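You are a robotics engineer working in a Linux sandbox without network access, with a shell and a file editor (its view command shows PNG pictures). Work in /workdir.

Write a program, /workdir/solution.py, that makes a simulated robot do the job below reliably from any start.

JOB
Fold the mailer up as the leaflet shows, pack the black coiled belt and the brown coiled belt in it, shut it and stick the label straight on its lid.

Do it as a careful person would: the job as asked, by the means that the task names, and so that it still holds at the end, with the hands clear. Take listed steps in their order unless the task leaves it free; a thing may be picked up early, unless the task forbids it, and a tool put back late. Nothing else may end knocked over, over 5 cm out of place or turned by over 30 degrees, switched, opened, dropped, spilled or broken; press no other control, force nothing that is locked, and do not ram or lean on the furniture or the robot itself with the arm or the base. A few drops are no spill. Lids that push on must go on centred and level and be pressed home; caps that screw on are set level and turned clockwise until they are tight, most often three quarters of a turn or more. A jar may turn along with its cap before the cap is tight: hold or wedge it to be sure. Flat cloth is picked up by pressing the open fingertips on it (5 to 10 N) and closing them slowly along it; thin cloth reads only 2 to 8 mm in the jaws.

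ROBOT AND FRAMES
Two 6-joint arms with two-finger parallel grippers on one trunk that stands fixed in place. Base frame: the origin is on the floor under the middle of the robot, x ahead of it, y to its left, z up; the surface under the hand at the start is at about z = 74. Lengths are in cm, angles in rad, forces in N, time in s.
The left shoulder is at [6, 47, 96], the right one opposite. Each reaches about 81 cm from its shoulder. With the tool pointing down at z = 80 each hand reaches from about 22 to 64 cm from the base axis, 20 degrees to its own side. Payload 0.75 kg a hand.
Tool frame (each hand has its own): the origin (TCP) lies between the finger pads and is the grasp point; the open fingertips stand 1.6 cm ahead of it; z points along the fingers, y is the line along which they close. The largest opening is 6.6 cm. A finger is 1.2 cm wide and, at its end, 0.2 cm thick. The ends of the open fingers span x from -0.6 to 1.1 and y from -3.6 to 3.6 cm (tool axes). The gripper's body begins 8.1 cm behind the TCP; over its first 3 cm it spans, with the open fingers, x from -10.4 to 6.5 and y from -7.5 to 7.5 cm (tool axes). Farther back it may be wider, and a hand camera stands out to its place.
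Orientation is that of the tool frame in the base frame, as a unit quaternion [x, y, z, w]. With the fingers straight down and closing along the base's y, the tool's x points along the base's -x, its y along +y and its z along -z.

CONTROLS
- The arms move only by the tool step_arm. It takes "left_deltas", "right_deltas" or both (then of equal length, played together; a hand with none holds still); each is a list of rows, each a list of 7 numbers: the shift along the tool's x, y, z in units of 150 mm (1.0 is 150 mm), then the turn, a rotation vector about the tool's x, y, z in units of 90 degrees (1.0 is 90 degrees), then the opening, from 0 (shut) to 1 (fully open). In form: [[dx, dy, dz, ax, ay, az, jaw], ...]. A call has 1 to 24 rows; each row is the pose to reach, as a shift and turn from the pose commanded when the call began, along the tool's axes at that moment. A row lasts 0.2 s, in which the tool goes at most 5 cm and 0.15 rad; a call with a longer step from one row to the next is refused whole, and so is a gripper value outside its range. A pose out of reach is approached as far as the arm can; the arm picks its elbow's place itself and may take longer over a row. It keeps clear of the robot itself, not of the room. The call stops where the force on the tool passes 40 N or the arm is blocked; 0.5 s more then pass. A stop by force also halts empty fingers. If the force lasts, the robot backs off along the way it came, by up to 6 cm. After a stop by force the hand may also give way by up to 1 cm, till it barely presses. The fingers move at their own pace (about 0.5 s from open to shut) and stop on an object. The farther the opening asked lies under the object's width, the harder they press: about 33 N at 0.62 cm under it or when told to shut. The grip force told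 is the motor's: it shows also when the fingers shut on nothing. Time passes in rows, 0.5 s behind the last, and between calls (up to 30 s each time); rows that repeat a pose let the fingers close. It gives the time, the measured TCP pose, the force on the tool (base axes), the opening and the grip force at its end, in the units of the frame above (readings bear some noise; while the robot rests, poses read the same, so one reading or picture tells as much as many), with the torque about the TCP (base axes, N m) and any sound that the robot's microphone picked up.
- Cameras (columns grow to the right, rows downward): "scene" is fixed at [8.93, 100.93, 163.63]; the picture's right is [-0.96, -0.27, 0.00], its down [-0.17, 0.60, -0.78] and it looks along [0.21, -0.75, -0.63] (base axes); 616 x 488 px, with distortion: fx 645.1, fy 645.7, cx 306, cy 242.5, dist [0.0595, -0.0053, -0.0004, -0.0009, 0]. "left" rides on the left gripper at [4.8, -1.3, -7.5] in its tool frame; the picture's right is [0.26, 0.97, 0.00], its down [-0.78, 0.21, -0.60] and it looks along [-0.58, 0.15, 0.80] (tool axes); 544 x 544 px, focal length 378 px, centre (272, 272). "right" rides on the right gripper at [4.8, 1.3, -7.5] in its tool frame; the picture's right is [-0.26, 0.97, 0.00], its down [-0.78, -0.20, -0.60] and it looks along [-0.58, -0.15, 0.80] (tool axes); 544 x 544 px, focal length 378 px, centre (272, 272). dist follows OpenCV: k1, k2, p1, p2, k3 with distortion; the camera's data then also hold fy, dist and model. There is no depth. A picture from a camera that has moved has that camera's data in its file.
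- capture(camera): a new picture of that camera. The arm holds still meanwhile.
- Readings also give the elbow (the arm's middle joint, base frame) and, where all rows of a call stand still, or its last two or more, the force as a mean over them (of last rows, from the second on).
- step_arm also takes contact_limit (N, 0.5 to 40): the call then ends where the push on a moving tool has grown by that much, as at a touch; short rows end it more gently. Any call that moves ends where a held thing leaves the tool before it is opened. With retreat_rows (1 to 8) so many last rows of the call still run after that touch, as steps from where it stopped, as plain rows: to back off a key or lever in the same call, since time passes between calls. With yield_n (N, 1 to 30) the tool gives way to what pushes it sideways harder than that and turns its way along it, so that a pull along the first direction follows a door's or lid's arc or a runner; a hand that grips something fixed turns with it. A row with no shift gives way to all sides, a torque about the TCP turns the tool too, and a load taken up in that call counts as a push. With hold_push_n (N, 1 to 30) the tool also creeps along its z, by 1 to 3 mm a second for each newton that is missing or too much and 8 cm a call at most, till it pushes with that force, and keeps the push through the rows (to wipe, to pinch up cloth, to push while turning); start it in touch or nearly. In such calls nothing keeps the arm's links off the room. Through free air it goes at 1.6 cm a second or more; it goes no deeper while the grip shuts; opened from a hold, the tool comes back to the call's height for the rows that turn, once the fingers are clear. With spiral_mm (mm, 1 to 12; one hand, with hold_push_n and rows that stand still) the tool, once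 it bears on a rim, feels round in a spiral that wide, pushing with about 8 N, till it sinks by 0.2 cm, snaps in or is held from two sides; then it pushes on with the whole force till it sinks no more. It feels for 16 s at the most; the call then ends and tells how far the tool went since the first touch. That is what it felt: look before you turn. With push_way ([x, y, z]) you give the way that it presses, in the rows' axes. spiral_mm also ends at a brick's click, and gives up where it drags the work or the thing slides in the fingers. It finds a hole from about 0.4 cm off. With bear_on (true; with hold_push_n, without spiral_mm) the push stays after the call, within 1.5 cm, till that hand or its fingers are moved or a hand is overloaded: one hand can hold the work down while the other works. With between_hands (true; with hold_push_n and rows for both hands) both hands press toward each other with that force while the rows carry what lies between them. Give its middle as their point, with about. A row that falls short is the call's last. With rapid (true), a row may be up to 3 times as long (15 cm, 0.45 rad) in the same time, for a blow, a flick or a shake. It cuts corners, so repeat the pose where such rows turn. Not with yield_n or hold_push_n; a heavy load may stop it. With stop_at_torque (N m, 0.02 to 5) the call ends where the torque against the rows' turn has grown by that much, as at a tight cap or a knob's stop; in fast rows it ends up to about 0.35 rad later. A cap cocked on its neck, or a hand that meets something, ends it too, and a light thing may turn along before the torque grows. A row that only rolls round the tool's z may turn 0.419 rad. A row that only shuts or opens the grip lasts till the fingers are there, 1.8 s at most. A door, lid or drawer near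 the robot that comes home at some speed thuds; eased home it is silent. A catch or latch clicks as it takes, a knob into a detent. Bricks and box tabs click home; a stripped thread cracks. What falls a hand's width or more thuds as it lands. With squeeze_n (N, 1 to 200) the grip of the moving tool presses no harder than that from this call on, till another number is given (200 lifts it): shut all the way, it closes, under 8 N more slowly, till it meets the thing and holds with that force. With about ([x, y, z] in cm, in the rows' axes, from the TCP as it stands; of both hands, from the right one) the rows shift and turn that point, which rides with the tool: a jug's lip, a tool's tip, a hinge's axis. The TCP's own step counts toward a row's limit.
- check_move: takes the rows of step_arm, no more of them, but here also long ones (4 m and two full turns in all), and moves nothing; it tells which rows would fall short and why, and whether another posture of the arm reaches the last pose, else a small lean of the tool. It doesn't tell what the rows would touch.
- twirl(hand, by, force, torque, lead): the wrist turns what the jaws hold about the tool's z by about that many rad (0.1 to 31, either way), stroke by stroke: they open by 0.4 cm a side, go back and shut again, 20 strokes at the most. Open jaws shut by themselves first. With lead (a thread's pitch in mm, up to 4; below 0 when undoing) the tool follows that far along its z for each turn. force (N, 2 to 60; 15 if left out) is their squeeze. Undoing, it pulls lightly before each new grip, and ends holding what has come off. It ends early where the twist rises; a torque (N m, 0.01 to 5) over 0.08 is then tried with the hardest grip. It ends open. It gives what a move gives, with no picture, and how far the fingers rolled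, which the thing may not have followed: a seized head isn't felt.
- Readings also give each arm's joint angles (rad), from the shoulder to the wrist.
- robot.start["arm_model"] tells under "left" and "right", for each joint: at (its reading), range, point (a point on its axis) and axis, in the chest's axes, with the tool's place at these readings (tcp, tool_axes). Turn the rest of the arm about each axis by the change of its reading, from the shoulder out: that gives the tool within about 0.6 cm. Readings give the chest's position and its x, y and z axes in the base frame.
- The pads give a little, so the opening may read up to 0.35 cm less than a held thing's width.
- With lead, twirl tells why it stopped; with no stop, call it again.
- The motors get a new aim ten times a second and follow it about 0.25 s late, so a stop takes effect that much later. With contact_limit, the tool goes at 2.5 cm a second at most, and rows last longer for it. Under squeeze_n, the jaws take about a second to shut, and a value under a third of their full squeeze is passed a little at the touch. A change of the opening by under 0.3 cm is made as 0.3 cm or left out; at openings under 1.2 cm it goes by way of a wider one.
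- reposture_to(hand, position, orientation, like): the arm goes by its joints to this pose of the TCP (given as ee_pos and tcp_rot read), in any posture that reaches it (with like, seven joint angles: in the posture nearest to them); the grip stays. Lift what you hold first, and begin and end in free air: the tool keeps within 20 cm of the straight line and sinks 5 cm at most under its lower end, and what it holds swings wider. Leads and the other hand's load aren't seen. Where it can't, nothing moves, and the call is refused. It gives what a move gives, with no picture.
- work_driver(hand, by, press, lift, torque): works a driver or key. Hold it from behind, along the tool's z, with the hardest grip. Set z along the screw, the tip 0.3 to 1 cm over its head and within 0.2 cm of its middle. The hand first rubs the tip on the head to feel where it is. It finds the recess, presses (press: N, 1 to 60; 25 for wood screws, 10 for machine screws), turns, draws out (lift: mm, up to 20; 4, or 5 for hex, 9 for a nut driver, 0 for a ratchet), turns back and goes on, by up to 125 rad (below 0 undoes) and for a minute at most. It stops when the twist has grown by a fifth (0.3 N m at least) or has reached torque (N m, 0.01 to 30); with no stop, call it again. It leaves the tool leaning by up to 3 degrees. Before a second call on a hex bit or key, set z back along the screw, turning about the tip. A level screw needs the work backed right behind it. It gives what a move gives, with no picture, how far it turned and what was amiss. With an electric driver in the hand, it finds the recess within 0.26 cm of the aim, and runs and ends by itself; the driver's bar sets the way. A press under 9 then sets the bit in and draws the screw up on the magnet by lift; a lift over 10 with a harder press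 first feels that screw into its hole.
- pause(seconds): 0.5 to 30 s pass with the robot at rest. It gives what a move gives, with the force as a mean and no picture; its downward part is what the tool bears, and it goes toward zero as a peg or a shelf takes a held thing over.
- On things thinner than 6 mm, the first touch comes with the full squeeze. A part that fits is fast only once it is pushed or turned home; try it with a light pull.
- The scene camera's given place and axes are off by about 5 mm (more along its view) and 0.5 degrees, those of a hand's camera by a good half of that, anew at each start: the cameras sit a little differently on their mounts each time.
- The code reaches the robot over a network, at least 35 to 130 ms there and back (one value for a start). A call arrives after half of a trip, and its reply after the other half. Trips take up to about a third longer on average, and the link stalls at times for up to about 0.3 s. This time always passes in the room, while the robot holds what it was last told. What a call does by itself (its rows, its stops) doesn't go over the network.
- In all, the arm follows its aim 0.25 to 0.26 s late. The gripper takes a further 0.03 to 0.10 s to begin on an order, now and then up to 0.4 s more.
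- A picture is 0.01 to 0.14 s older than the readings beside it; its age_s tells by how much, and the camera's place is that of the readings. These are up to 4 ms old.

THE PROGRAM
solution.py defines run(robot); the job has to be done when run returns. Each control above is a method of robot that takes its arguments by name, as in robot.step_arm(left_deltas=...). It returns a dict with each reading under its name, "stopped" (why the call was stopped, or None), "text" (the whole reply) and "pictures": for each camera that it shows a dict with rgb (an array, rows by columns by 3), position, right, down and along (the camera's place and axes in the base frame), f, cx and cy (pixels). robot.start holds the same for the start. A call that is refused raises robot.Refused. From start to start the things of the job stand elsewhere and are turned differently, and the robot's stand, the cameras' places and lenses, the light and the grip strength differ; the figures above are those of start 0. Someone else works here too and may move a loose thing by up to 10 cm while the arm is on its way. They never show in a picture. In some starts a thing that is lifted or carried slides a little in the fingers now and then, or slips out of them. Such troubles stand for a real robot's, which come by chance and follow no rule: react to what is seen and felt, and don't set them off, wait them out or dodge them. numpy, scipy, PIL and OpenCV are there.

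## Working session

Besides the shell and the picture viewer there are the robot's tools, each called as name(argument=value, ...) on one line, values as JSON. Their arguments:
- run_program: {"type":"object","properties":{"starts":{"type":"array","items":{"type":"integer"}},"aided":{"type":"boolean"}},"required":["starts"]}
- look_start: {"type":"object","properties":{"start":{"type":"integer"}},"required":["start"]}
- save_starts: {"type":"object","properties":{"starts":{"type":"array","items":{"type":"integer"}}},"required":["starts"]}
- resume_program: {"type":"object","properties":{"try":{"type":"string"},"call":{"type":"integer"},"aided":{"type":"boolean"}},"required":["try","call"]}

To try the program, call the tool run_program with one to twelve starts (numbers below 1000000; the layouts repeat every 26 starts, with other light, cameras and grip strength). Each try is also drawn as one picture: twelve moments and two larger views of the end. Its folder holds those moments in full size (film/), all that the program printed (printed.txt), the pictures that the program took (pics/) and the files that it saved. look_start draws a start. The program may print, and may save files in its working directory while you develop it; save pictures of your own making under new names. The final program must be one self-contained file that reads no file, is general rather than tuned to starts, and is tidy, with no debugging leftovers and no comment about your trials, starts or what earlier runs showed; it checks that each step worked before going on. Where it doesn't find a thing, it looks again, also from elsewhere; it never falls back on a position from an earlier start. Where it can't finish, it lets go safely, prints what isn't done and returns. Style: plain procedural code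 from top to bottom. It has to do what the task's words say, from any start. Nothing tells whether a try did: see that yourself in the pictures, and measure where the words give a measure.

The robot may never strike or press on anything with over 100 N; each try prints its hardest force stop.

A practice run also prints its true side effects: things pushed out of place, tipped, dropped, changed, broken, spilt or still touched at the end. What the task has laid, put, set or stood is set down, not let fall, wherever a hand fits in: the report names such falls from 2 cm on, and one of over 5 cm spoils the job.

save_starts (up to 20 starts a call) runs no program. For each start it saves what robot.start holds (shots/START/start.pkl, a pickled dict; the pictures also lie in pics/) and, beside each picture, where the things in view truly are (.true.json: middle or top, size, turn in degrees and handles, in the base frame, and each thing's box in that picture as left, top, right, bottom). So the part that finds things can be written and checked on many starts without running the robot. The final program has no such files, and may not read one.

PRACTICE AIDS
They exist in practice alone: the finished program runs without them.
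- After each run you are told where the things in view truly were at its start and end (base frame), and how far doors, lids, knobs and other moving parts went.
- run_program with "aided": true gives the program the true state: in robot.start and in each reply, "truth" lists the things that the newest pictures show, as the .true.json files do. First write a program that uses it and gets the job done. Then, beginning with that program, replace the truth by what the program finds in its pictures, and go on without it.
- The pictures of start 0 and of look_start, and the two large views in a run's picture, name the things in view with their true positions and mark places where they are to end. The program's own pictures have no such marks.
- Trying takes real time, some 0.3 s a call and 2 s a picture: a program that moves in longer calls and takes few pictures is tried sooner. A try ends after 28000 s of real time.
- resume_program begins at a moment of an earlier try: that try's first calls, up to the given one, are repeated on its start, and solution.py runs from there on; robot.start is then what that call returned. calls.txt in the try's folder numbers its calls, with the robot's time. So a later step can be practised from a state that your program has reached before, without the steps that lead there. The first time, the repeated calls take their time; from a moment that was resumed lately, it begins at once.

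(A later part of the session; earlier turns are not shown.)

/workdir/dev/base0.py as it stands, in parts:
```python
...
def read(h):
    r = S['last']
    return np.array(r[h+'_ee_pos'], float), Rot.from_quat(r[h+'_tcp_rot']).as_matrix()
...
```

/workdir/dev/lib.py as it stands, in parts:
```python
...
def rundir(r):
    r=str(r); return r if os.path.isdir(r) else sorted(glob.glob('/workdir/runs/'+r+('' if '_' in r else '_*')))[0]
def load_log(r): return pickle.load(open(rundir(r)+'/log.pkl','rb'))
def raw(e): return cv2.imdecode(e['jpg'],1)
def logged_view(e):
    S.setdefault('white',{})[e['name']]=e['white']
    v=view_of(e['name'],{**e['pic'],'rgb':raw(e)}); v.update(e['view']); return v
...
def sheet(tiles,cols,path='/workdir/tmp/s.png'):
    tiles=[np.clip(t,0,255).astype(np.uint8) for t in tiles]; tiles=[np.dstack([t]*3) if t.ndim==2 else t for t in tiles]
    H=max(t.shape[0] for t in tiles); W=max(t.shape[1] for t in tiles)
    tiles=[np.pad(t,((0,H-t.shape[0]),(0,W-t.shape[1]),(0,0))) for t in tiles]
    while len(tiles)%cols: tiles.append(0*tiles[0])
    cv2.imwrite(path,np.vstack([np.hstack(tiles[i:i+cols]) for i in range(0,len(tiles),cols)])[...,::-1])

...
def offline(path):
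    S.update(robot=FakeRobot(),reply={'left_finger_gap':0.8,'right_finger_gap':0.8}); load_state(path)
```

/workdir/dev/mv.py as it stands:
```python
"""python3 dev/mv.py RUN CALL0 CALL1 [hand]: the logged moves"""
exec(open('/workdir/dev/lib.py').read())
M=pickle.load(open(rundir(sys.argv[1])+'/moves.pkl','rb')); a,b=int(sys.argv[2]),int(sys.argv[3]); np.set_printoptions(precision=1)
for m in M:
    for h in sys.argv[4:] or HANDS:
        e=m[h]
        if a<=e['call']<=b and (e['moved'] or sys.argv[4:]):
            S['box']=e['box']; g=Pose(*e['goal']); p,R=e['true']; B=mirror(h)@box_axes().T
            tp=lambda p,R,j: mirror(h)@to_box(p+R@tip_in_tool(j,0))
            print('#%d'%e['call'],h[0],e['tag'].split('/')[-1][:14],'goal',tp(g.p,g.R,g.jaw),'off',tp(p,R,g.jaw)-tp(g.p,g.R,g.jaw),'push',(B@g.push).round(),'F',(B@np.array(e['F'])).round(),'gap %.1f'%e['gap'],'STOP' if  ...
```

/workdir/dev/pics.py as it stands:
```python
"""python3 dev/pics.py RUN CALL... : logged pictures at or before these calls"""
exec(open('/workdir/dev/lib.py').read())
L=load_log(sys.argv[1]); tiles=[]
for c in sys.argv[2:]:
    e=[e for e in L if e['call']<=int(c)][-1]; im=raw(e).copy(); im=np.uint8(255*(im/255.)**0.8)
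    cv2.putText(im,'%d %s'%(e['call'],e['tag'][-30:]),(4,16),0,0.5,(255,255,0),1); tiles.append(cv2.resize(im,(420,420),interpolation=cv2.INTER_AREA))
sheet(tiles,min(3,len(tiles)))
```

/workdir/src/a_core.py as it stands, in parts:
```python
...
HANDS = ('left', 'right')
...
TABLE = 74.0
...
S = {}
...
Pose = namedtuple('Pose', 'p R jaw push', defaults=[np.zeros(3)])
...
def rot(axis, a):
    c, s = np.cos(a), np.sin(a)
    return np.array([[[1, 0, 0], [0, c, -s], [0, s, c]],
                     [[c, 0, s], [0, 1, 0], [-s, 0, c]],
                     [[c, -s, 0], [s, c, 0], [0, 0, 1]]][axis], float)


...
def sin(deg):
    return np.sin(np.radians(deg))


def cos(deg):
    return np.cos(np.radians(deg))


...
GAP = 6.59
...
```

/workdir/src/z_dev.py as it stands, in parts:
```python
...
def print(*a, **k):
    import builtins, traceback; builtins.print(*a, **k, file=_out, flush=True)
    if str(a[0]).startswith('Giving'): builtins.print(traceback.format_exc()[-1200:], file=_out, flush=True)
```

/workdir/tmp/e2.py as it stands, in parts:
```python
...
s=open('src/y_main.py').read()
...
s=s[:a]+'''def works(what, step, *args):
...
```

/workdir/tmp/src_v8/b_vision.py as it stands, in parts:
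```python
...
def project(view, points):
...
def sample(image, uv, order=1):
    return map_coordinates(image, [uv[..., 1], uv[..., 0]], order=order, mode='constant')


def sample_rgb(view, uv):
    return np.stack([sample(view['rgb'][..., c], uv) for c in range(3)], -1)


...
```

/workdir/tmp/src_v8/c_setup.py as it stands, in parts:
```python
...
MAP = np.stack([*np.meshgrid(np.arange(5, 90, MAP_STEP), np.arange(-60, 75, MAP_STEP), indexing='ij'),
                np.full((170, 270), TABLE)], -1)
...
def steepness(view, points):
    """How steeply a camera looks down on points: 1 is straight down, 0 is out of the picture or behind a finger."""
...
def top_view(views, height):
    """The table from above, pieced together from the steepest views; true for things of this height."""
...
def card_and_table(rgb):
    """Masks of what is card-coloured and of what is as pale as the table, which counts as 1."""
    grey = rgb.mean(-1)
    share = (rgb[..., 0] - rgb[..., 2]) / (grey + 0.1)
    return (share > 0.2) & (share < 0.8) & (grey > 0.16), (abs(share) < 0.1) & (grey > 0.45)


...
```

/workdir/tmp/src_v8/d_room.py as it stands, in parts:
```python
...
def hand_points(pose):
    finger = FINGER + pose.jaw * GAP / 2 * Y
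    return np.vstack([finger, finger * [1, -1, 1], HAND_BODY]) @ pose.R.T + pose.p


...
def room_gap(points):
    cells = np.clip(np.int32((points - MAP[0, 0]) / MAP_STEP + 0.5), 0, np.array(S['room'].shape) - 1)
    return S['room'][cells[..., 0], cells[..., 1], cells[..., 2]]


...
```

```bash
cd /workdir && sed -n '150,238p' src/c_setup.py; cat > tmp/v.py <<'EOF'
exec(open('/workdir/dev/lib.py').read())
run=sys.argv[1]; L=load_log(run); offline(sorted(glob.glob(rundir(run)+'/s[0-9]*.pkl'),key=lambda p:int(p.split('/s')[-1][:-4]))[0])
print([(e['call'],e['name'],e['tag']) for e in L[:16]])
views=[logged_view(e) for e in L if 'calibrate' in e['tag'] or 'overview' in e['tag']]
flat=top_view(views,0); im=np.clip(flat*200,0,255).astype(np.uint8)
hm=S['leaflet']; a=im.copy()
for lv in (0.01,4,8,12):
    cs,_=cv2.findContours(np.uint8(hm>lv),cv2.RETR_LIST,cv2.CHAIN_APPROX_NONE); cv2.drawContours(a,cs,-1,(0,255,0),1)
t=[cv2.resize(x[::-1,::-1],None,fx=3,fy=3,interpolation=cv2.INTER_NEAREST) for x in (a,)]
t+=[raw(e) for e in L if e['call'] in (653,655)]
sheet(t,3); print(S['edge'], S['belts'])
EOF
python3 tmp/v.py 105_start1013
```

```text
def survey(views):
    """Find the table's edge, the leaflet, the feeder and the belts.  True if all that is needed was seen."""
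    flat = top_view(views, 0)
    S['edge'], S['label'] = find_table_edge(flat), find_label(views)
    S['belts'] = find_belts(views)
    S['leaflet'] = find_leaflet(flat)
    return S['label'] is not None and 'black' in S['belts'] and 'brown' in S['belts']


# ---------------------------------------------------------------- getting ready

def park_pose(h):
    return Pose(np.array([27.0, 36.0 * SIDE[h], 101.0]), DOWN, 1.0)


def viewing_pose(target, distance, lean, roll):
    """A pose whose camera looks at a point, the fingers leaning by (x, y) and rolled."""
    R = frame([lean[0], lean[1], -1], [-sin(roll), cos(roll), 0])
    return Pose(target - R @ (np.array([4.8, 0, -7.5]) + distance * unit([-0.42, 0, 0.9])), R, 1.0)


def overview(attempt):
    """Pictures of the whole table from high above, from other places at each attempt."""
    views, (ahead, aside) = [], [(0, 0), (5, 5), (-4, 8), (4, -4)][attempt]
    for h, s in SIDE.items():
        for x, y, lean in ((38, 4, (-0.2, -0.45)), (58, 18, (0.05, -0.3)), (42, 38, (-0.25, 0))):
            target = np.array([x + ahead, s * (y + aside), TABLE])
            move(step=4, **{h: viewing_pose(target, 44, (lean[0], s * lean[1]), 0)})
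            views.append(look(h))
        move(step=4, **{h: park_pose(h)})
    return views


def calibration_poses(h):
    """Some well spread poses from which the hand sees much of the blank's outline."""
    rng = np.random.default_rng(S['effort'])
    poses = []
    for _ in range(8000):
        target = to_base([rng.uniform(-3, 16), rng.uniform(-11, 11), 0])
        pose = viewing_pose(target, rng.uniform(20, 32), rng.uniform(-0.7, 0.7, 2), rng.uniform(-100, 100))
        p, R = pose[:2]
        if (86 < p[2] < 98 and 27 < p[0] < 50 and (p - 20 * R[:, 2])[0] > 26 and slack(h, p, R) > 0.15
                and abs(inverse(h, p, R)[3]) < 1.3):
            poses.append(pose)
    if len(poses) < 20:
        raise Trouble('the mailer lies out of reach')
    joints = np.array([inverse(h, pose.p, pose.R) for pose in poses[:250]]) * [2, 2, 1.5, 1, 1, 0.6]
    chosen = [int(np.argmin(np.linalg.norm(joints - joints.mean(0), axis=1)))]
    while len(chosen) < 7:
        chosen.append(int(np.argmax(np.linalg.norm(joints[:, None] - joints[chosen], axis=2).min(1))))
    return [poses[i] for i in sorted(chosen, key=lambda i: joints[i, 5])]


def balance(h, views):
    """Take a hand camera's colour cast from the table round the blank's far part."""
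    ring = placed((RIM + 3 * RIM_OUT)[RIM[:, 0] > -5], S['box'])
    pixels = np.vstack([sample_rgb(view, project(view, ring[steepness(view, ring) > 0])) for view in views])
    pixels = pixels[pixels.mean(1) > np.median(pixels.mean(1))]
    cast = np.median(pixels / pixels.mean(1, keepdims=True), 0)
    S['white'][h] = S['white'][h] * cast
    for view in views:
        view.update(colours(view['rgb'] / cast))


def calibrate():
    """Learn how each hand and its camera really sit, from pictures of the blank, which are returned."""
    views = []
    for h in HANDS:
        for pose in calibration_poses(h):
            move(step=4, **{h: pose})
            views.append(look(h))
        move(step=4, **{h: park_pose(h)})
        balance(h, [view for view in views if view['name'] == h])
    for view in views:
        view['match'] = match_blank(view, S['box'])
    if any(sum(v['name'] == h and v['match'] is not None for v in views) < 4 for h in HANDS):
        raise Trouble('too little of the blank is seen')
    misfit = fit_arms(views)
    note('calibrated', misfit)
    for h in HANDS:
        S[h]['goal'] = Pose(*forward(h, S[h]['q'] + joint_error(S[h]['cal'], S[h]['q'])), 1.0)
    if misfit > 1.5:
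        raise Trouble('the pictures of the blank do not agree')
    for view in views:
        place_camera(view, S[view['name']]['cal'])
    return views


[(3, 'left', 'look_around/calibrate/calibrate'), (5, 'left', 'look_around/calibrate/calibrate'), (7, 'left', 'look_around/calibrate/calibrate'), (9, 'left', 'look_around/calibrate/calibrate'), (11, 'left', 'look_around/calibrate/calibrate'), (13, 'left', 'look_around/calibrate/calibrate'), (15, 'left', 'look_around/calibrate/calibrate'), (19, 'right', 'look_around/calibrate/calibrate'), (22, 'right', 'look_around/calibrate/calibrate'), (24, 'right', 'look_around/calibrate/calibrate'), (26, 'right', 'look_around/calibrate/calibrate'), (28, 'right', 'look_around/calibrate/calibrate'), (30, 'right', 'look_around/calibrate/calibrate'), (32, 'right', 'look_around/calibrate/calibrate'), (35, 'left', 'get_ready/look_around/overview'), (37, 'left', 'get_ready/look_around/overview')]
(array([ 0.72, -0.69]), np.float64(18.5)) {'black': array([59.17, 16.62]), 'brown': array([ 47., -48.]), 'red': array([69. , 10.5])}
```

View /workdir/tmp/s.png

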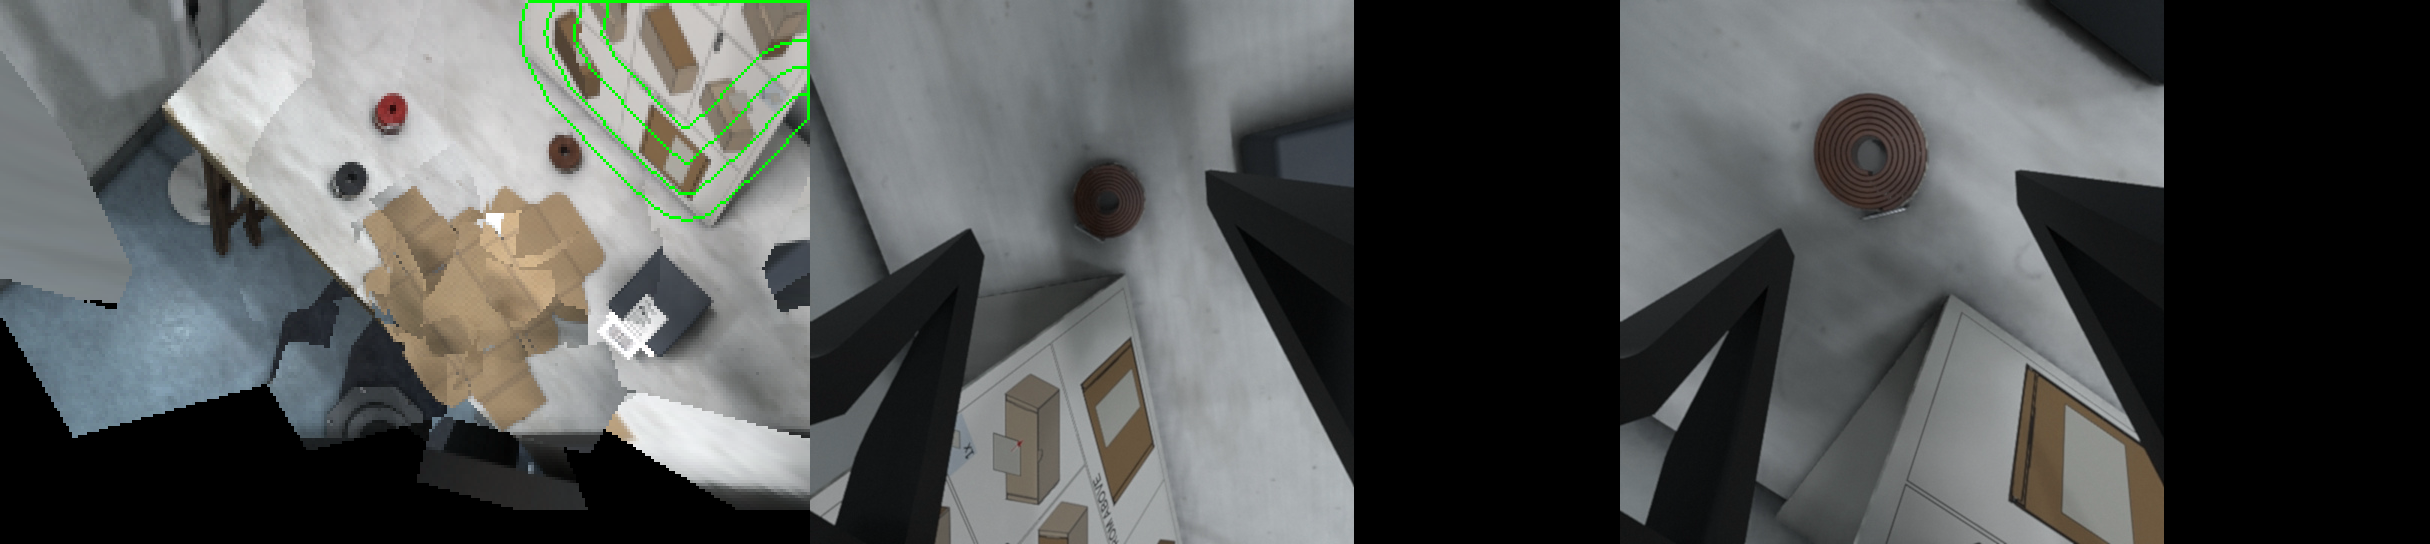

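```bash
cd /workdir && cat > tmp/leaf.py <<'EOF'
exec(open('/workdir/dev/lib.py').read())
tiles=[]
for run in sys.argv[1:]:
    L=load_log(run); offline(sorted(glob.glob(rundir(run)+'/s[0-9]*.pkl'),key=lambda p:int(p.split('/s')[-1][:-4]))[0])
    views=[logged_view(e) for e in L if 'look_around/overview' in e['tag']][:6]
    n,edge=S['edge']; t=np.array([-n[1],n[0]]); hm=S['leaflet']; cells=MAP[hm>0][:,:2]
    d0=(cells@n).min(); front=cells[cells@n<d0+5]; l0,l1=(front@t).min(),(front@t).max()
    def plane(foot,slope,yaw,lat,up):
        nn=rot(2,np.radians(yaw))[:2,:2]@n; tt=np.array([-nn[1],nn[0]]); o=n*(d0+foot)+t*(l0+l1)/2
        a,u=np.meshgrid(lat,up); return np.dstack([o[0]+a*tt[0]+u*cos(slope)*nn[0],o[1]+a*tt[1]+u*cos(slope)*nn[1],TABLE+u*sin(slope)])
    def score(x):
        P=plane(*x,np.arange(-14,14,0.3),np.arange(2,16,0.3)); ims=[]
        for v in views:
            ok=steepness(v,P)>0
            if ok.mean()>0.25: g=sample(v['grey'],project(v,P)); g=g-cv2.GaussianBlur(g,(0,0),6); ims.append((g,ok))
        s=[]
        for i in range(len(ims)):
            for j in range(i):
                ok=ims[i][1]&ims[j][1]
                if ok.sum()>500: s.append(np.corrcoef(ims[i][0][ok],ims[j][0][ok])[0,1])
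        return np.mean(s) if s else -1
    best=max(((f,s,y) for f in np.arange(-2,9,1) for s in range(35,75,5) for y in (-8,0,8)),key=score)
    r=minimize(lambda x:-score(x),best,method='Nelder-Mead',options=dict(initial_simplex=np.array(best)+np.vstack([np.zeros(3),np.diag([0.7,3,3])]),maxfev=150))
    print(run,'foot,slope,yaw',r.x,'ncc %.2f'%-r.fun,'width',l1-l0,'depth',d0-edge)
    P=plane(*r.x,np.arange(30,-30,-0.15),np.arange(36,-4,-0.15)); im=np.zeros(P.shape); st=np.zeros(P.shape[:2])
    for v in views:
        s=steepness(v,P); k=s>st; im[k]=sample_rgb(v,project(v,P[k])); st=np.maximum(st,s)
    for l in (l0,l1): im[:,int((30-(l-(l0+l1)/2))/0.15)%400]=(0,255,0)
    im[240]=(0,255,0); tiles.append(im)
sheet(tiles,3)
EOF
python3 tmp/leaf.py 105_start1013 105_start1014 105_start1016 105_start1019 105_start1021 105_start1022
```

```text
105_start1013 foot,slope,yaw [ 3.61 58.23  0.59] ncc 0.84 width 42.432285838869284 depth 44.743777188930856
105_start1014 foot,slope,yaw [ 2.71 66.97  0.68] ncc 0.73 width 35.5 depth 43.0
105_start1016 foot,slope,yaw [ 4.87 61.15 -9.  ] ncc 0.92 width 30.5 depth 36.5
105_start1019 foot,slope,yaw [ 2.88 59.6  -2.42] ncc 0.89 width 35.5 depth 41.5
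105_start1021 foot,slope,yaw [ 3.17 60.93  4.7 ] ncc 0.89 width 38.50286246673971 depth 40.90114556550325
105_start1022 foot,slope,yaw [ 2.17 57.94  2.45] ncc 0.93 width 37.0 depth 45.0
```

View /workdir/tmp/s.png

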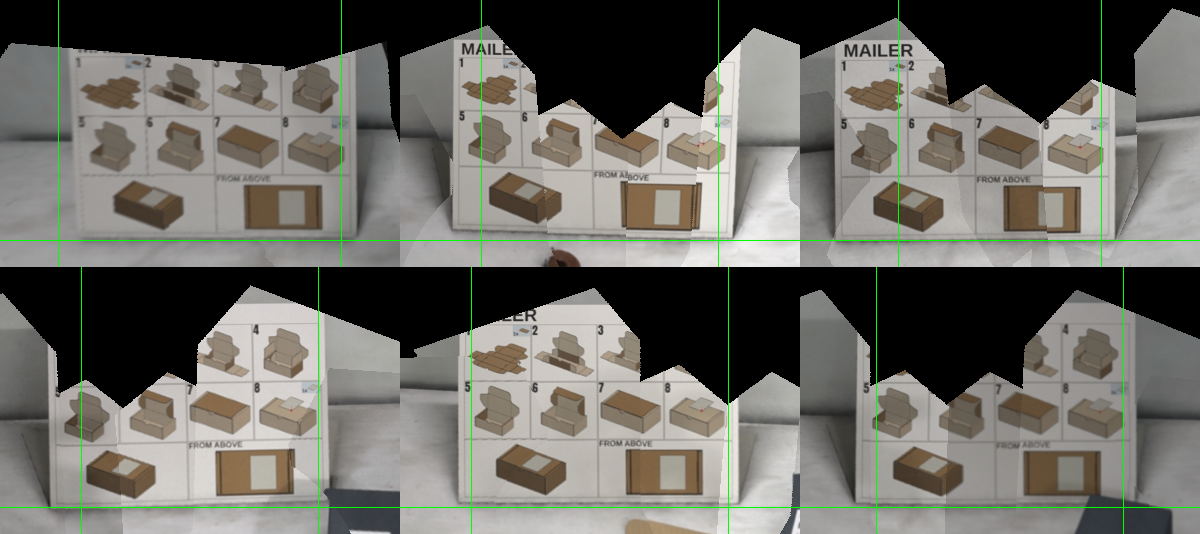

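```bash
cd /workdir && grep -n "def lift_side_wall" -B22 -A22 src/g_fold.py; grep -n "t=6[0-9][0-9]\|t=7[0-9][0-9]\|t=8[0-9][0-9]\|pry \|touch " runs/105_start1016/out.txt | sed -n '1,40p' | cut -c1-150; python3 - <<'EOF'
import pickle
for r in ('1016','1018'):
    M=pickle.load(open('runs/105_start%s/moves.pkl'%r,'rb')); print(r,[m['left']['call'] for m in M if m['left']['stopped']])
EOF
```

```text
137-    expect(h, start)
138-    bend(h, [{'front': 99}], pushing, step=0.6)
139-    wait(3 + 8 * S['effort'])
140-    bend(h, [{'front': 70}], pushing)
141-    expect(h, {'front': 86})
142-    let_go(h, 0.0, 8)
143-
144-
145-def right_back_wall(h):
146-    def pushing(fold, aside=0):
147-        return at(h, spot(h, 'wing', [17.3, 10.8 + aside, -0.5], fold), leaning(0, 48, 105))
148-    start = {'back': angle(h, 'back') - 9}
149-    travel(h, pushing(start, 5))
150-    move(**{h: pushing(start)})
151-    expect(h, start)
152-    bend(h, [{'back': 94, 'lid': 10}], pushing, step=0.8)
153-    wait(10 + 6 * S['effort'])
154-    bend(h, [{'back': 76, 'lid': 0}], pushing)
155-    move(**{h: pushing({}, 6)})
156-    expect(h, {'back': 84})
157-
158-
159:def lift_side_wall(h):
160-    """Pry the flat side flap up by its end and lift it so that its creases stay bent."""
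161-    def lifting(fold):
162-        d = np.interp(fold['outer'] + fold['top'], [40, 100], [3.4, 1.4])
163-        return at(h, spot(h, 'inner', [-2.2, 15.4 + d, -0.1], fold), pitched(Y, 40, 1, fold['outer'] / 7), 1.0, 1,
164-                  np.interp(fold['top'], [10, 30], [0, 5]) * axes(h, 'inner', fold)[:, 2])
165-    if spot(h, 'inner', [0, 20.8, 0], {})[2] < 1.5:
166-        pry(h, [-2.2, 15.4], Y, 5.4, 1, 50, 15 + S['effort'])
167-    scoop(h, [-2.2, 15.4], Y, 5.4, 1, 40, 2.0)
168-    expect(h, {'outer': 0, 'top': 0, 'inner': 50})
169-    bend(h, [{'outer': 40, 'top': 8, 'inner': 20}, {'outer': 90, 'top': 15, 'inner': 22}, {'top': 45, 'inner': 28},
170-             {'top': 88, 'inner': 30}], lifting, step=1)
171-    wait(5)
172-    bend(h, [{'outer': 85, 'top': 50, 'inner': 15}, {'outer': 35, 'top': 40, 'inner': 10}], lifting)
173-    let_go(h, 1.0, 7)
174-    expect(h, {'outer': 48, 'top': 55, 'inner': 15})
175-
176-
177-def roll_side_wall(h):
178-    """Roll the flap over the ears with one finger, and close the other on the outer wall once it is below its top.
179-
180-    A flap that is curled already gives that finger no hold, so the outer one shoves it upright first.
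181-    """
12:    pick_up_back_wall/pry pry -0.17 33.75 -1.18
16:    pry_front_wall/pry pry -0.19 66.0 -0.53
26:build_side/right_long_walls t=625 #251 |  
27:    lift_side_wall/pry pry -0.23 50.0 0.22
28:  ** lift_side_wall/scoop t=651 stopped in row 6 (left hand) : the force on the tool passed its limit at 40 N (the readings are from 
32:fold_mailer/recover t=682 #278 moved [ 0.2 -0.5 -0.5] |  
33:fold_mailer/recover t=696 #283 |  
34:    lift_side_wall/pry pry -0.28 37.5 -0.95
35:  ** lift_side_wall/scoop t=731 stopped in row 6 (left hand) : the force on the tool passed its limit at 40 N (the readings are from 
39:fold_mailer/recover t=761 #314 | lo=4 
40:fold_mailer/recover t=776 #319 |  
41:    lift_side_wall/pry pry -0.46 25.0 -1.59
42:  ** lift_side_wall/scoop t=810 stopped in row 6 (left hand) : the force on the tool passed its limit at 40 N (the readings are from 
46:fold_mailer/recover t=840 #349 |  
47:fold_mailer/recover t=855 #354 |  
52:    lift_side_wall/pry pry -0.57 12.5 -2.42
65:    lift_side_wall/pry pry 0.17 50.0 -1.53
90:    hold/touch_down touch -0.27 0.6 -0.26
93:    hold/touch_down touch 0.01 0.9 -0.51
95:    hold/touch_down touch -0.06 0.6 -0.47
105:    press_label/touch_down touch -0.07 0.6 -0.28
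106:    press_label/touch_down touch 0.1 0.6 -0.43
107:    press_label/touch_down touch -0.1 0.9 -0.55
1016 [53, 264, 300, 335]
1018 [271]
```

```bash
cd /workdir && sed -n '26,64p' runs/105_start1016/out.txt | cut -c1-150; python3 dev/mv.py 105_start1016 252 266; python3 dev/mv.py 105_start1016 252 266 right | cut -c1-120 | head -14; python3 dev/mv.py 105_start1018 262 272; python3 dev/pics.py 105_start1016 251 278 283 314 319 349
```

```text
build_side/right_long_walls t=625 #251 |  
    lift_side_wall/pry pry -0.23 50.0 0.22
  ** lift_side_wall/scoop t=651 stopped in row 6 (left hand) : the force on the tool passed its limit at 40 N (the readings are from 
Trying to lock the left wall: stopped in row 6 (left hand): the force on the tool passed its limit at 40 N (the readings are from after the stop); the
  ** anchor anchor/reposture_to
  ** anchor anchor/reposture_to
fold_mailer/recover t=682 #278 moved [ 0.2 -0.5 -0.5] |  
fold_mailer/recover t=696 #283 |  
    lift_side_wall/pry pry -0.28 37.5 -0.95
  ** lift_side_wall/scoop t=731 stopped in row 6 (left hand) : the force on the tool passed its limit at 40 N (the readings are from 
Trying to lock the left wall: stopped in row 6 (left hand): the force on the tool passed its limit at 40 N (the readings are from after the stop); the
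  ** anchor anchor/reposture_to
  ** anchor anchor/reposture_to
fold_mailer/recover t=761 #314 | lo=4 
fold_mailer/recover t=776 #319 |  
    lift_side_wall/pry pry -0.46 25.0 -1.59
  ** lift_side_wall/scoop t=810 stopped in row 6 (left hand) : the force on the tool passed its limit at 40 N (the readings are from 
Trying to lock the left wall: stopped in row 6 (left hand): the force on the tool passed its limit at 40 N (the readings are from after the stop); the
  ** anchor anchor/reposture_to
  ** anchor anchor/reposture_to
fold_mailer/recover t=840 #349 |  
fold_mailer/recover t=855 #354 |  
  >> press_side_wall ('left',) [46.1  5.5  1.1] 0.0
    build_side/drag drag ([-3, 12], np.float64(0.1)) ([0, 18], np.float64(0.1))
    build_side/drag lags [0.07 0.27 0.03] [ 0.11  0.31 -0.03] [  7.05   3.72 -15.04] [ -6.08   1.43 -20.24]
fold_mailer/build_side t=911 #377 |  
    lift_side_wall/pry pry -0.57 12.5 -2.42
fold_mailer/build_side t=967 #400 |  
    build_side/roll_side_wall closed [-1.11  5.12  4.82]
    roll_side_wall/latch_side_wall squeezed 0.83 [-1.29  8.36  2.46]
  ** roll_side_wall/latch_side_wall t=992 heard : click
    roll_side_wall/latch_side_wall drawn 0.94 [-1.22  8.36  1.77]
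fold_mailer/build_side t=1009 #415 |  
build_side/take_over t=1040 #425 |  
  >> fold_ears ('right',) [35.4 13.9  4.7] 0.02
fold_mailer/build_side t=1071 #434 |  
fold_mailer/build_side t=1126 #452 | rfe=82 rbe=93 
  >> press_side_wall ('right',) [44.3  4.  17. ] 0.14
fold_mailer/build_side t=1153 #460 | rfe=77 
#252 l travel goal [-2.2 19.3  3.4] off [-0.2 -0.  -0. ] push [0. 0. 0.] F [ 1. -0.  3.] gap 4.6 
#253 l touch_down goal [-2.2 19.3  1.6] off [-0.2  0.   0. ] push [0. 0. 0.] F [ 1. -1.  2.] gap 4.6 
#254 l touch_down goal [-2.2 19.3  0.1] off [-0.2  0.   0.2] push [0. 0. 0.] F [-2.  4. 12.] gap 4.6 
#255 l pry goal [-2.2 18.4  0.3] off [ 0.1 -0.1  0.1] push [  1. -15. -10.] F [-4. 14.  2.] gap 4.8 
#255 r pry goal [-0.9  7.1  0.4] off [-0.1  0.  -0.1] push [ -0.  -6. -26.] F [-1.  5. 20.] gap 0.0 
#256 l pry goal [-2.2 18.1  1.4] off [ 0.1  0.1 -0.2] push [  1. -15.  -0.] F [-0. 16. -4.] gap 4.8 
#257 l pry goal [-2.2 17.7  2.4] off [ 0.2  0.3 -0.2] push [  1. -15.  -4.] F [-3. 16. -1.] gap 4.8 
#258 l pry goal [-2.2 17.1  3.4] off [ 0.2  0.5 -0.3] push [  1. -14.  -7.] F [-1. 15.  1.] gap 4.8 
#259 l pry goal [-2.2 16.4  4.2] off [ 0.2  0.8 -0.4] push [  0. -10.  -8.] F [-4. 15.  4.] gap 4.8 
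#260 l pry goal [-2.2 19.6  4.8] off [-0.1  0.1 -0.1] push [0. 0. 0.] F [ 4. -5. -3.] gap 4.6 
#260 r pry goal [-0.9  7.1  0.4] off [-0.1  0.1 -0.1] push [  0.   0. -26.] F [ 2. -0. 29.] gap 0.0 
#261 l travel goal [-2.2 19.1  5.3] off [-0.1  0.  -0.1] push [0. 0. 0.] F [ 5. -2. -4.] gap 6.6 
#262 l touch_down goal [-2.2 19.1  3.5] off [0.  0.1 0. ] push [0. 0. 0.] F [-2.  2.  2.] gap 6.6 
#263 l touch_down goal [-2.2 19.1  2. ] off [0.2 0.  0.2] push [0. 0. 0.] F [-7.  8. 14.] gap 6.5 
#264 l scoop goal [-1.5 18.5  2.2] off [0. 0. 0.] push [0. 0. 0.] F [ 3. -4. -1.] gap 6.5 STOP
#265 r scoop goal [-0.9  7.1  0.4] off [-0.1  0.  -0.1] push [  0.   0. -26.] F [-1.  0. 29.] gap 0.0 
#266 l back_off goal [-1.6 21.7  6.1] off [-0.3  0.4 -0.3] push [0. 0. 0.] F [ 4. -2. -4.] gap 6.6 
#252 r travel goal [-0.9  7.1  0.4] off [-0.1 -0.1 -0.1] push [  0.   0. -26.] F [ 1. -1. 29.] gap 0.0 
#253 r touch_down goal [-0.9  7.1  0.4] off [-0.1 -0.1 -0.1] push [  0.   0. -26.] F [ 0. -1. 29.] gap 0.0 
#254 r touch_down goal [-0.9  7.1  0.4] off [-0.1 -0.1 -0.1] push [  0.   0. -26.] F [ 2. -2. 26.] gap 0.0 
#255 r pry goal [-0.9  7.1  0.4] off [-0.1  0.  -0.1] push [ -0.  -6. -26.] F [-1.  5. 20.] gap 0.0 
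#256 r pry goal [-0.9  7.1  0.4] off [-0.1  0.  -0.1] push [ -0.  -6. -26.] F [-1.  6. 22.] gap 0.0 
#257 r pry goal [-0.9  7.1  0.4] off [-0.1  0.1 -0.1] push [ -0.  -6. -26.] F [-1.  5. 22.] gap 0.0 
#258 r pry goal [-0.9  7.1  0.4] off [-0.1  0.1 -0.1] push [ -0.  -6. -26.] F [-1.  6. 21.] gap 0.0 
#259 r pry goal [-0.9  7.1  0.4] off [-0.1  0.1 -0.1] push [ -0.  -6. -26.] F [-1.  6. 21.] gap 0.0 
#260 r pry goal [-0.9  7.1  0.4] off [-0.1  0.1 -0.1] push [  0.   0. -26.] F [ 2. -0. 29.] gap 0.0 
#261 r travel goal [-0.9  7.1  0.4] off [-0.1  0.1 -0.1] push [  0.   0. -26.] F [ 1. -0. 29.] gap 0.0 
#262 r touch_down goal [-0.9  7.1  0.4] off [-0.1  0.1 -0.1] push [  0.   0. -26.] F [ 2. -1. 28.] gap 0.0 
#263 r touch_down goal [-0.9  7.1  0.4] off [-0.1  0.1 -0.1] push [  0.   0. -26.] F [ 2. -2. 26.] gap 0.0 
#264 r scoop goal [-1.   7.1  0.4] off [0. 0. 0.] push [0. 0. 0.] F [ 1. -0.  4.] gap 0.0 STOP
#265 r scoop goal [-0.9  7.1  0.4] off [-0.1  0.  -0.1] push [  0.   0. -26.] F [-1.  0. 29.] gap 0.0 
#262 l pry goal [-2.2 18.4  0.5] off [-0.1 -0.   0. ] push [  1. -15. -10.] F [-5. 14. -1.] gap 4.8 
#262 r pry goal [-0.8  7.   0.3] off [-0.1 -0.1 -0.1] push [ -0.  -6. -26.] F [ 2.  4. 19.] gap 0.0 
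#263 l pry goal [-2.2 18.2  1.6] off [ 0.2  0.1 -0.1] push [  1. -15.  -0.] F [-3. 14. -4.] gap 4.8 
#264 l pry goal [-2.2 17.8  2.7] off [ 0.2  0.3 -0.2] push [  1. -15.  -4.] F [-2. 14. -2.] gap 4.8 
#265 l pry goal [-2.2 17.2  3.6] off [ 0.2  0.4 -0.2] push [  1. -14.  -7.] F [-2. 13.  0.] gap 4.8 
#266 l pry goal [-2.2 16.5  4.4] off [ 0.2  0.6 -0.2] push [  0. -10.  -8.] F [-4. 12.  3.] gap 4.8 
#267 l pry goal [-2.2 19.6  5. ] off [-0.1  0.  -0. ] push [0. 0. 0.] F [ 5. -4. -3.] gap 4.6 
#267 r pry goal [-0.8  7.   0.3] off [-0.1  0.  -0.1] push [  0.   0. -26.] F [-2. -1. 28.] gap 0.0 
#268 l travel goal [-2.2 19.1  5.3] off [-0.  -0.   0.2] push [0. 0. 0.] F [ 4. -2. -3.] gap 6.4 
#269 l touch_down goal [-2.2 19.1  3.5] off [-0.2  0.   0. ] push [0. 0. 0.] F [-2.  1.  2.] gap 6.4 
#270 l touch_down goal [-2.2 19.1  2. ] off [ 0.1 -0.1  0.4] push [0. 0. 0.] F [-10.   5.  14.] gap 6.5 
#271 l scoop goal [-1.8 18.1  2.4] off [0. 0. 0.] push [0. 0. 0.] F [ 4. -4.  0.] gap 6.5 STOP
#272 r scoop goal [-0.8  7.   0.3] off [-0.  -0.  -0.1] push [  0.   0. -26.] F [ 1. -1. 28.] gap 0.0 
```

View /workdir/tmp/s.png

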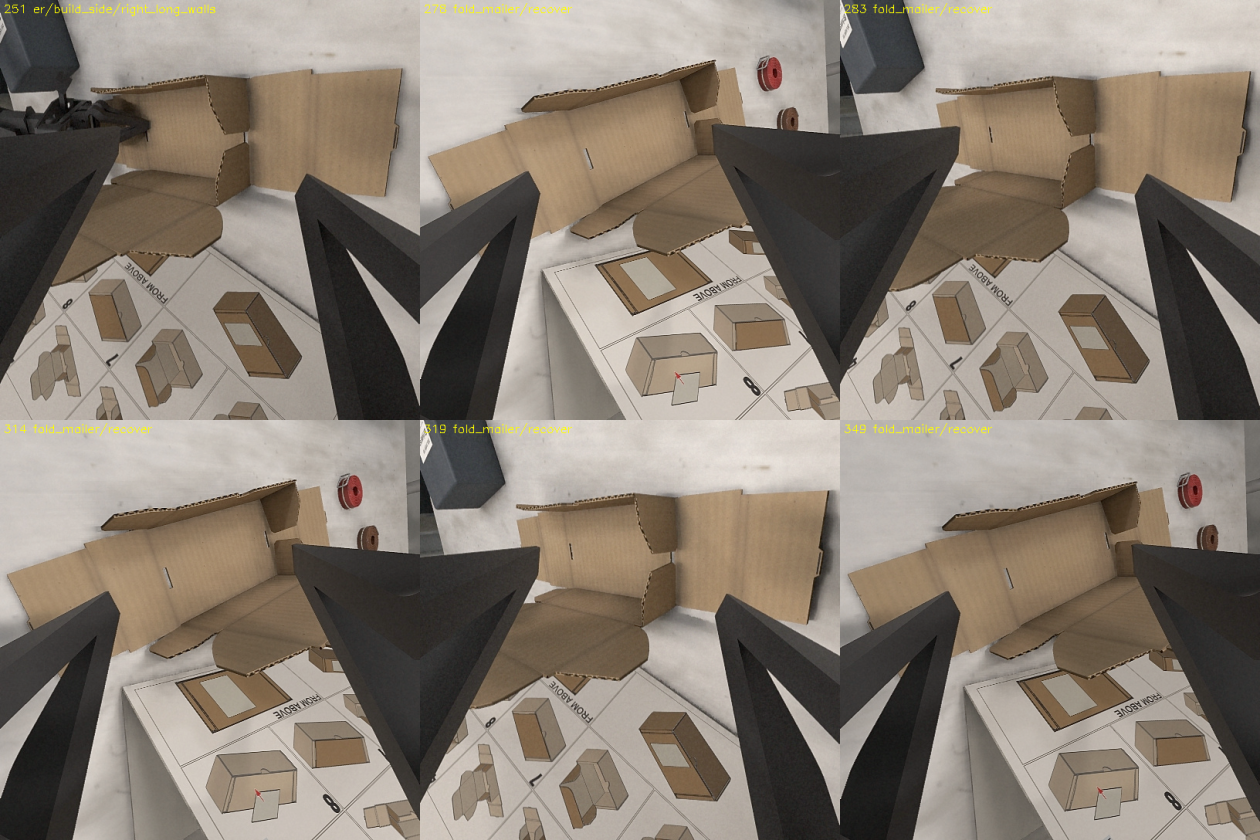

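```bash
cd /workdir && nproc && cat > dev/leaf.py <<'EOF'
"""fit the leaflet from the logged overview and list the moves that come near it"""
exec(open('/workdir/dev/lib.py').read())
def fit_true(run):
    L=load_log(run); offline(sorted(glob.glob(rundir(run)+'/s[0-9]*.pkl'),key=lambda p:int(p.split('/s')[-1][:-4]))[0])
    views=[logged_view(e) for e in L if 'look_around/overview' in e['tag']][-6:]
    n,edge=S['edge']; t=np.array([-n[1],n[0]]); hm=S['leaflet']; cells=MAP[hm>0][:,:2]
    d0=(cells@n).min(); front=cells[cells@n<d0+5]; l0,l1=(front@t).min(),(front@t).max()
    def fr(foot,yaw):
        nn=rot(2,np.radians(yaw))[:2,:2]@n; return n*(d0+foot)+t*(l0+l1)/2, nn, np.array([-nn[1],nn[0]])
    def plane(foot,yaw,lat,up):
        o,nn,tt=fr(foot,yaw); a,u=np.meshgrid(lat,up); return np.dstack([o[0]+a*tt[0]+u*.5*nn[0],o[1]+a*tt[1]+u*.5*nn[1],TABLE+u*sin(60)])
    def score(x):
        P=plane(*x,np.arange(-14,14,0.3),np.arange(2,16,0.3)); ims=[]
        for v in views:
            ok=steepness(v,P)>0
            if ok.mean()>0.25: g=sample(v['grey'],project(v,P)); g=g-cv2.GaussianBlur(g,(0,0),6); ims.append((g,ok))
        s=[np.corrcoef(a[0][a[1]&b[1]],b[0][a[1]&b[1]])[0,1] for i,a in enumerate(ims) for b in ims[:i] if (a[1]&b[1]).sum()>500]
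        return np.mean(s) if s else -1
    best=max(((f,y) for f in np.arange(-1,9,1) for y in range(-16,17,4)),key=score)
    r=minimize(lambda x:-score(x),best,method='Nelder-Mead',options=dict(initial_simplex=np.array(best)+np.vstack([np.zeros(2),np.diag([0.7,3])]),maxfev=80))
    lat=np.arange(-30,30,0.25); P=plane(*r.x,lat,np.arange(1,18,0.25)); im=np.zeros(P.shape); st=np.zeros(P.shape[:2])
    for v in views:
        s=steepness(v,P); k=s>st; im[k]=sample_rgb(v,project(v,P[k]))/np.percentile(v['grey'],90); st=np.maximum(st,s)
    m=cv2.morphologyEx(np.uint8(card_and_table(im)[0]),cv2.MORPH_OPEN,np.ones((5,5)))[8:]; a=lat[m.any(0)]
    o,nn,tt=fr(*r.x); c=(a.min()+a.max())/2 if len(a) else 0
    return dict(o=o+c*tt,n=nn,t=tt,x=r.x,ncc=-r.fun,span=np.ptp(a) if len(a) else 0,views=views)
def true_gap(f,pts):
    d=(pts[...,:2]-f['o'])@f['n']; l=abs((pts[...,:2]-f['o'])@f['t'])-21; z=pts[...,2]-TABLE
    face=np.maximum(z*0.5-d*sin(60),z-25.7)
    return np.where((face>0)&(l>0),np.hypot(face,l),np.maximum(face,l))
if __name__=='__main__':
  for run in sys.argv[1:]:
    f=fit_true(run); M=pickle.load(open(rundir(run)+'/moves.pkl','rb')); near={}
    for m in M:
        for h in HANDS:
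            e=m[h]
            if e['moved']:
                pts=hand_points(Pose(*e['true'],e['gap']/GAP)); g=true_gap(f,pts); k=g.argmin()
                key=h[0]+':'+e['tag'].split('/')[0][:16]
                if g[k]<2.2 and g[k]<near.get(key,(9,))[0]: near[key]=(round(g[k],1),round(float(room_gap(pts).min()),1),round(pts[k,2]-TABLE),e['call'])
    print(run[4:],f['x'].round(1),'%.2f span %.0f'%(f['ncc'],f['span']),*['%s %.1f/%.1f z%d #%d;'%(k,*v) for k,v in near.items()],flush=True)
EOF
ls -d runs/105_* runs/098_* | sed 's/runs.//' | xargs -P 4 -n 3 python3 dev/leaf.py
```

```text
2Traceback (most recent call last):
  File "/workdir/dev/leaf.py", line 41, in <module>
    print(run[4:],f['x'].round(1),'%.2f span %.0f'%(f['ncc'],f['span']),*['%s %.1f/%.1f z%d #%d;'%(k,*v) for k,v in near.items()],flush=True)
    ~~~~~^^^^^^^^^^^^^^^^^^^^^^^^^^^^^^^^^^^^^^^^^^^^^^^^^^^^^^^^^^^^^^^^^^^^^^^^^^^^^^^^^^^^^^^^^^^^^^^^^^^^^^^^^^^^^^^^^^^^^^^^^^^^^^^^^^^^
  File "/workdir/src/z_dev.py", line 132, in print
    import builtins, traceback; builtins.print(*a, **k, file=_out, flush=True)
                                ~~~~~~~~~~~~~~^^^^^^^^^^^^^^^^^^^^^^^^^^^^^^^^
TypeError: print() got multiple values for keyword argument 'flush'
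Traceback (most recent call last):
  File "/workdir/dev/leaf.py", line 41, in <module>
    print(run[4:],f['x'].round(1),'%.2f span %.0f'%(f['ncc'],f['span']),*['%s %.1f/%.1f z%d #%d;'%(k,*v) for k,v in near.items()],flush=True)
    ~~~~~^^^^^^^^^^^^^^^^^^^^^^^^^^^^^^^^^^^^^^^^^^^^^^^^^^^^^^^^^^^^^^^^^^^^^^^^^^^^^^^^^^^^^^^^^^^^^^^^^^^^^^^^^^^^^^^^^^^^^^^^^^^^^^^^^^^^
  File "/workdir/src/z_dev.py", line 132, in print
    import builtins, traceback; builtins.print(*a, **k, file=_out, flush=True)
                                ~~~~~~~~~~~~~~^^^^^^^^^^^^^^^^^^^^^^^^^^^^^^^^
TypeError: print() got multiple values for keyword argument 'flush'
Traceback (most recent call last):
  File "/workdir/dev/leaf.py", line 41, in <module>
    print(run[4:],f['x'].round(1),'%.2f span %.0f'%(f['ncc'],f['span']),*['%s %.1f/%.1f z%d #%d;'%(k,*v) for k,v in near.items()],flush=True)
    ~~~~~^^^^^^^^^^^^^^^^^^^^^^^^^^^^^^^^^^^^^^^^^^^^^^^^^^^^^^^^^^^^^^^^^^^^^^^^^^^^^^^^^^^^^^^^^^^^^^^^^^^^^^^^^^^^^^^^^^^^^^^^^^^^^^^^^^^^
  File "/workdir/src/z_dev.py", line 132, in print
    import builtins, traceback; builtins.print(*a, **k, file=_out, flush=True)
                                ~~~~~~~~~~~~~~^^^^^^^^^^^^^^^^^^^^^^^^^^^^^^^^
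TypeError: print() got multiple values for keyword argument 'flush'
Traceback (most recent call last):
  File "/workdir/dev/leaf.py", line 41, in <module>
    print(run[4:],f['x'].round(1),'%.2f span %.0f'%(f['ncc'],f['span']),*['%s %.1f/%.1f z%d #%d;'%(k,*v) for k,v in near.items()],flush=True)
    ~~~~~^^^^^^^^^^^^^^^^^^^^^^^^^^^^^^^^^^^^^^^^^^^^^^^^^^^^^^^^^^^^^^^^^^^^^^^^^^^^^^^^^^^^^^^^^^^^^^^^^^^^^^^^^^^^^^^^^^^^^^^^^^^^^^^^^^^^
  File "/workdir/src/z_dev.py", line 132, in print
    import builtins, traceback; builtins.print(*a, **k, file=_out, flush=True)
                                ~~~~~~~~~~~~~~^^^^^^^^^^^^^^^^^^^^^^^^^^^^^^^^
TypeError: print() got multiple values for keyword argument 'flush'
Traceback (most recent call last):
  File "/workdir/dev/leaf.py", line 41, in <module>
    print(run[4:],f['x'].round(1),'%.2f span %.0f'%(f['ncc'],f['span']),*['%s %.1f/%.1f z%d #%d;'%(k,*v) for k,v in near.items()],flush=True)
    ~~~~~^^^^^^^^^^^^^^^^^^^^^^^^^^^^^^^^^^^^^^^^^^^^^^^^^^^^^^^^^^^^^^^^^^^^^^^^^^^^^^^^^^^^^^^^^^^^^^^^^^^^^^^^^^^^^^^^^^^^^^^^^^^^^^^^^^^^
  File "/workdir/src/z_dev.py", line 132, in print
    import builtins, traceback; builtins.print(*a, **k, file=_out, flush=True)
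                                ~~~~~~~~~~~~~~^^^^^^^^^^^^^^^^^^^^^^^^^^^^^^^^
TypeError: print() got multiple values for keyword argument 'flush'
Traceback (most recent call last):
  File "/workdir/dev/leaf.py", line 41, in <module>
    print(run[4:],f['x'].round(1),'%.2f span %.0f'%(f['ncc'],f['span']),*['%s %.1f/%.1f z%d #%d;'%(k,*v) for k,v in near.items()],flush=True)
    ~~~~~^^^^^^^^^^^^^^^^^^^^^^^^^^^^^^^^^^^^^^^^^^^^^^^^^^^^^^^^^^^^^^^^^^^^^^^^^^^^^^^^^^^^^^^^^^^^^^^^^^^^^^^^^^^^^^^^^^^^^^^^^^^^^^^^^^^^
  File "/workdir/src/z_dev.py", line 132, in print
    import builtins, traceback; builtins.print(*a, **k, file=_out, flush=True)
                                ~~~~~~~~~~~~~~^^^^^^^^^^^^^^^^^^^^^^^^^^^^^^^^
TypeError: print() got multiple values for keyword argument 'flush'
Traceback (most recent call last):
  File "/workdir/dev/leaf.py", line 41, in <module>
    print(run[4:],f['x'].round(1),'%.2f span %.0f'%(f['ncc'],f['span']),*['%s %.1f/%.1f z%d #%d;'%(k,*v) for k,v in near.items()],flush=True)
    ~~~~~^^^^^^^^^^^^^^^^^^^^^^^^^^^^^^^^^^^^^^^^^^^^^^^^^^^^^^^^^^^^^^^^^^^^^^^^^^^^^^^^^^^^^^^^^^^^^^^^^^^^^^^^^^^^^^^^^^^^^^^^^^^^^^^^^^^^
  File "/workdir/src/z_dev.py", line 132, in print
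    import builtins, traceback; builtins.print(*a, **k, file=_out, flush=True)
                                ~~~~~~~~~~~~~~^^^^^^^^^^^^^^^^^^^^^^^^^^^^^^^^
TypeError: print() got multiple values for keyword argument 'flush'
Traceback (most recent call last):
  File "/workdir/dev/leaf.py", line 41, in <module>
    print(run[4:],f['x'].round(1),'%.2f span %.0f'%(f['ncc'],f['span']),*['%s %.1f/%.1f z%d #%d;'%(k,*v) for k,v in near.items()],flush=True)
    ~~~~~^^^^^^^^^^^^^^^^^^^^^^^^^^^^^^^^^^^^^^^^^^^^^^^^^^^^^^^^^^^^^^^^^^^^^^^^^^^^^^^^^^^^^^^^^^^^^^^^^^^^^^^^^^^^^^^^^^^^^^^^^^^^^^^^^^^^
  File "/workdir/src/z_dev.py", line 132, in print
    import builtins, traceback; builtins.print(*a, **k, file=_out, flush=True)
                                ~~~~~~~~~~~~~~^^^^^^^^^^^^^^^^^^^^^^^^^^^^^^^^
TypeError: print() got multiple values for keyword argument 'flush'
```

```bash
cd /workdir && sed -i 's/,flush=True)$/)/' dev/leaf.py && export OMP_NUM_THREADS=1 && time (ls -d runs/105_* runs/098_* | sed 's/runs.//' | xargs -P 2 -n 12 python3 dev/leaf.py 2>&1 | tail -30)
```

```text
start1013 [3.8 0.7] 0.83 span 34 r:pack_belt -3.8/6.6 z15 #794; r:pack_belts -3.2/3.8 z12 #712; r:recover -2.2/6.3 z17 #688;
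start288 [ 4.7 -8.5] 0.92 span 32 r:fold_mailer 2.1/5.0 z15 #376;
start1014 [2.  0.1] 0.69 span 34
start314 [ 3.8 -8.8] 0.92 span 34 r:hold_for_side 1.8/5.5 z7 #190; r:build_side 1.7/5.5 z7 #237; r:fold_mailer 0.7/6.5 z15 #351;
start1015 [2.7 1.3] 0.96 span 33
start315 [3.4 5.2] 0.77 span 32
start317 [ 2.8 -0.7] 0.95 span 34
start1016 [ 4.4 -9. ] 0.93 span 34 r:hold_for_side 2.1/4.4 z7 #323; r:build_side 2.0/4.4 z7 #336; r:fold_mailer 1.4/8.6 z14 #518;
start321 [ 3.4 -0.7] 0.97 span 34
start1017 [3.2 5. ] 0.85 span 34
start1018 [2.9 4.2] 0.92 span 32
start327 [ 3.1 -0.9] 0.90 span 34 l:build_side 1.7/8.6 z13 #254;
start1019 [ 2.9 -2.5] 0.89 span 36
start328 [ 3.3 12.9] 0.89 span 32
start1020 [ 3.  -1.6] 0.99 span 32
start329 [ 2.9 -0.4] 0.84 span 36
start1021 [2.9 4. ] 0.88 span 33
start330 [ 3.7 -2.8] 0.88 span 34
start1022 [2.6 3.1] 0.92 span 34
start331 [ 2.6 -0. ] 0.91 span 34
start1023 [3.  0.8] 0.77 span 32
start332 [3.  0.2] 0.93 span 34
start1024 [ 3.6 -3.7] 0.92 span 32
start336 [ 5.1 -4.3] 0.84 span 34
real	0m21.068s
user	0m37.259s
sys	0m2.686s
```

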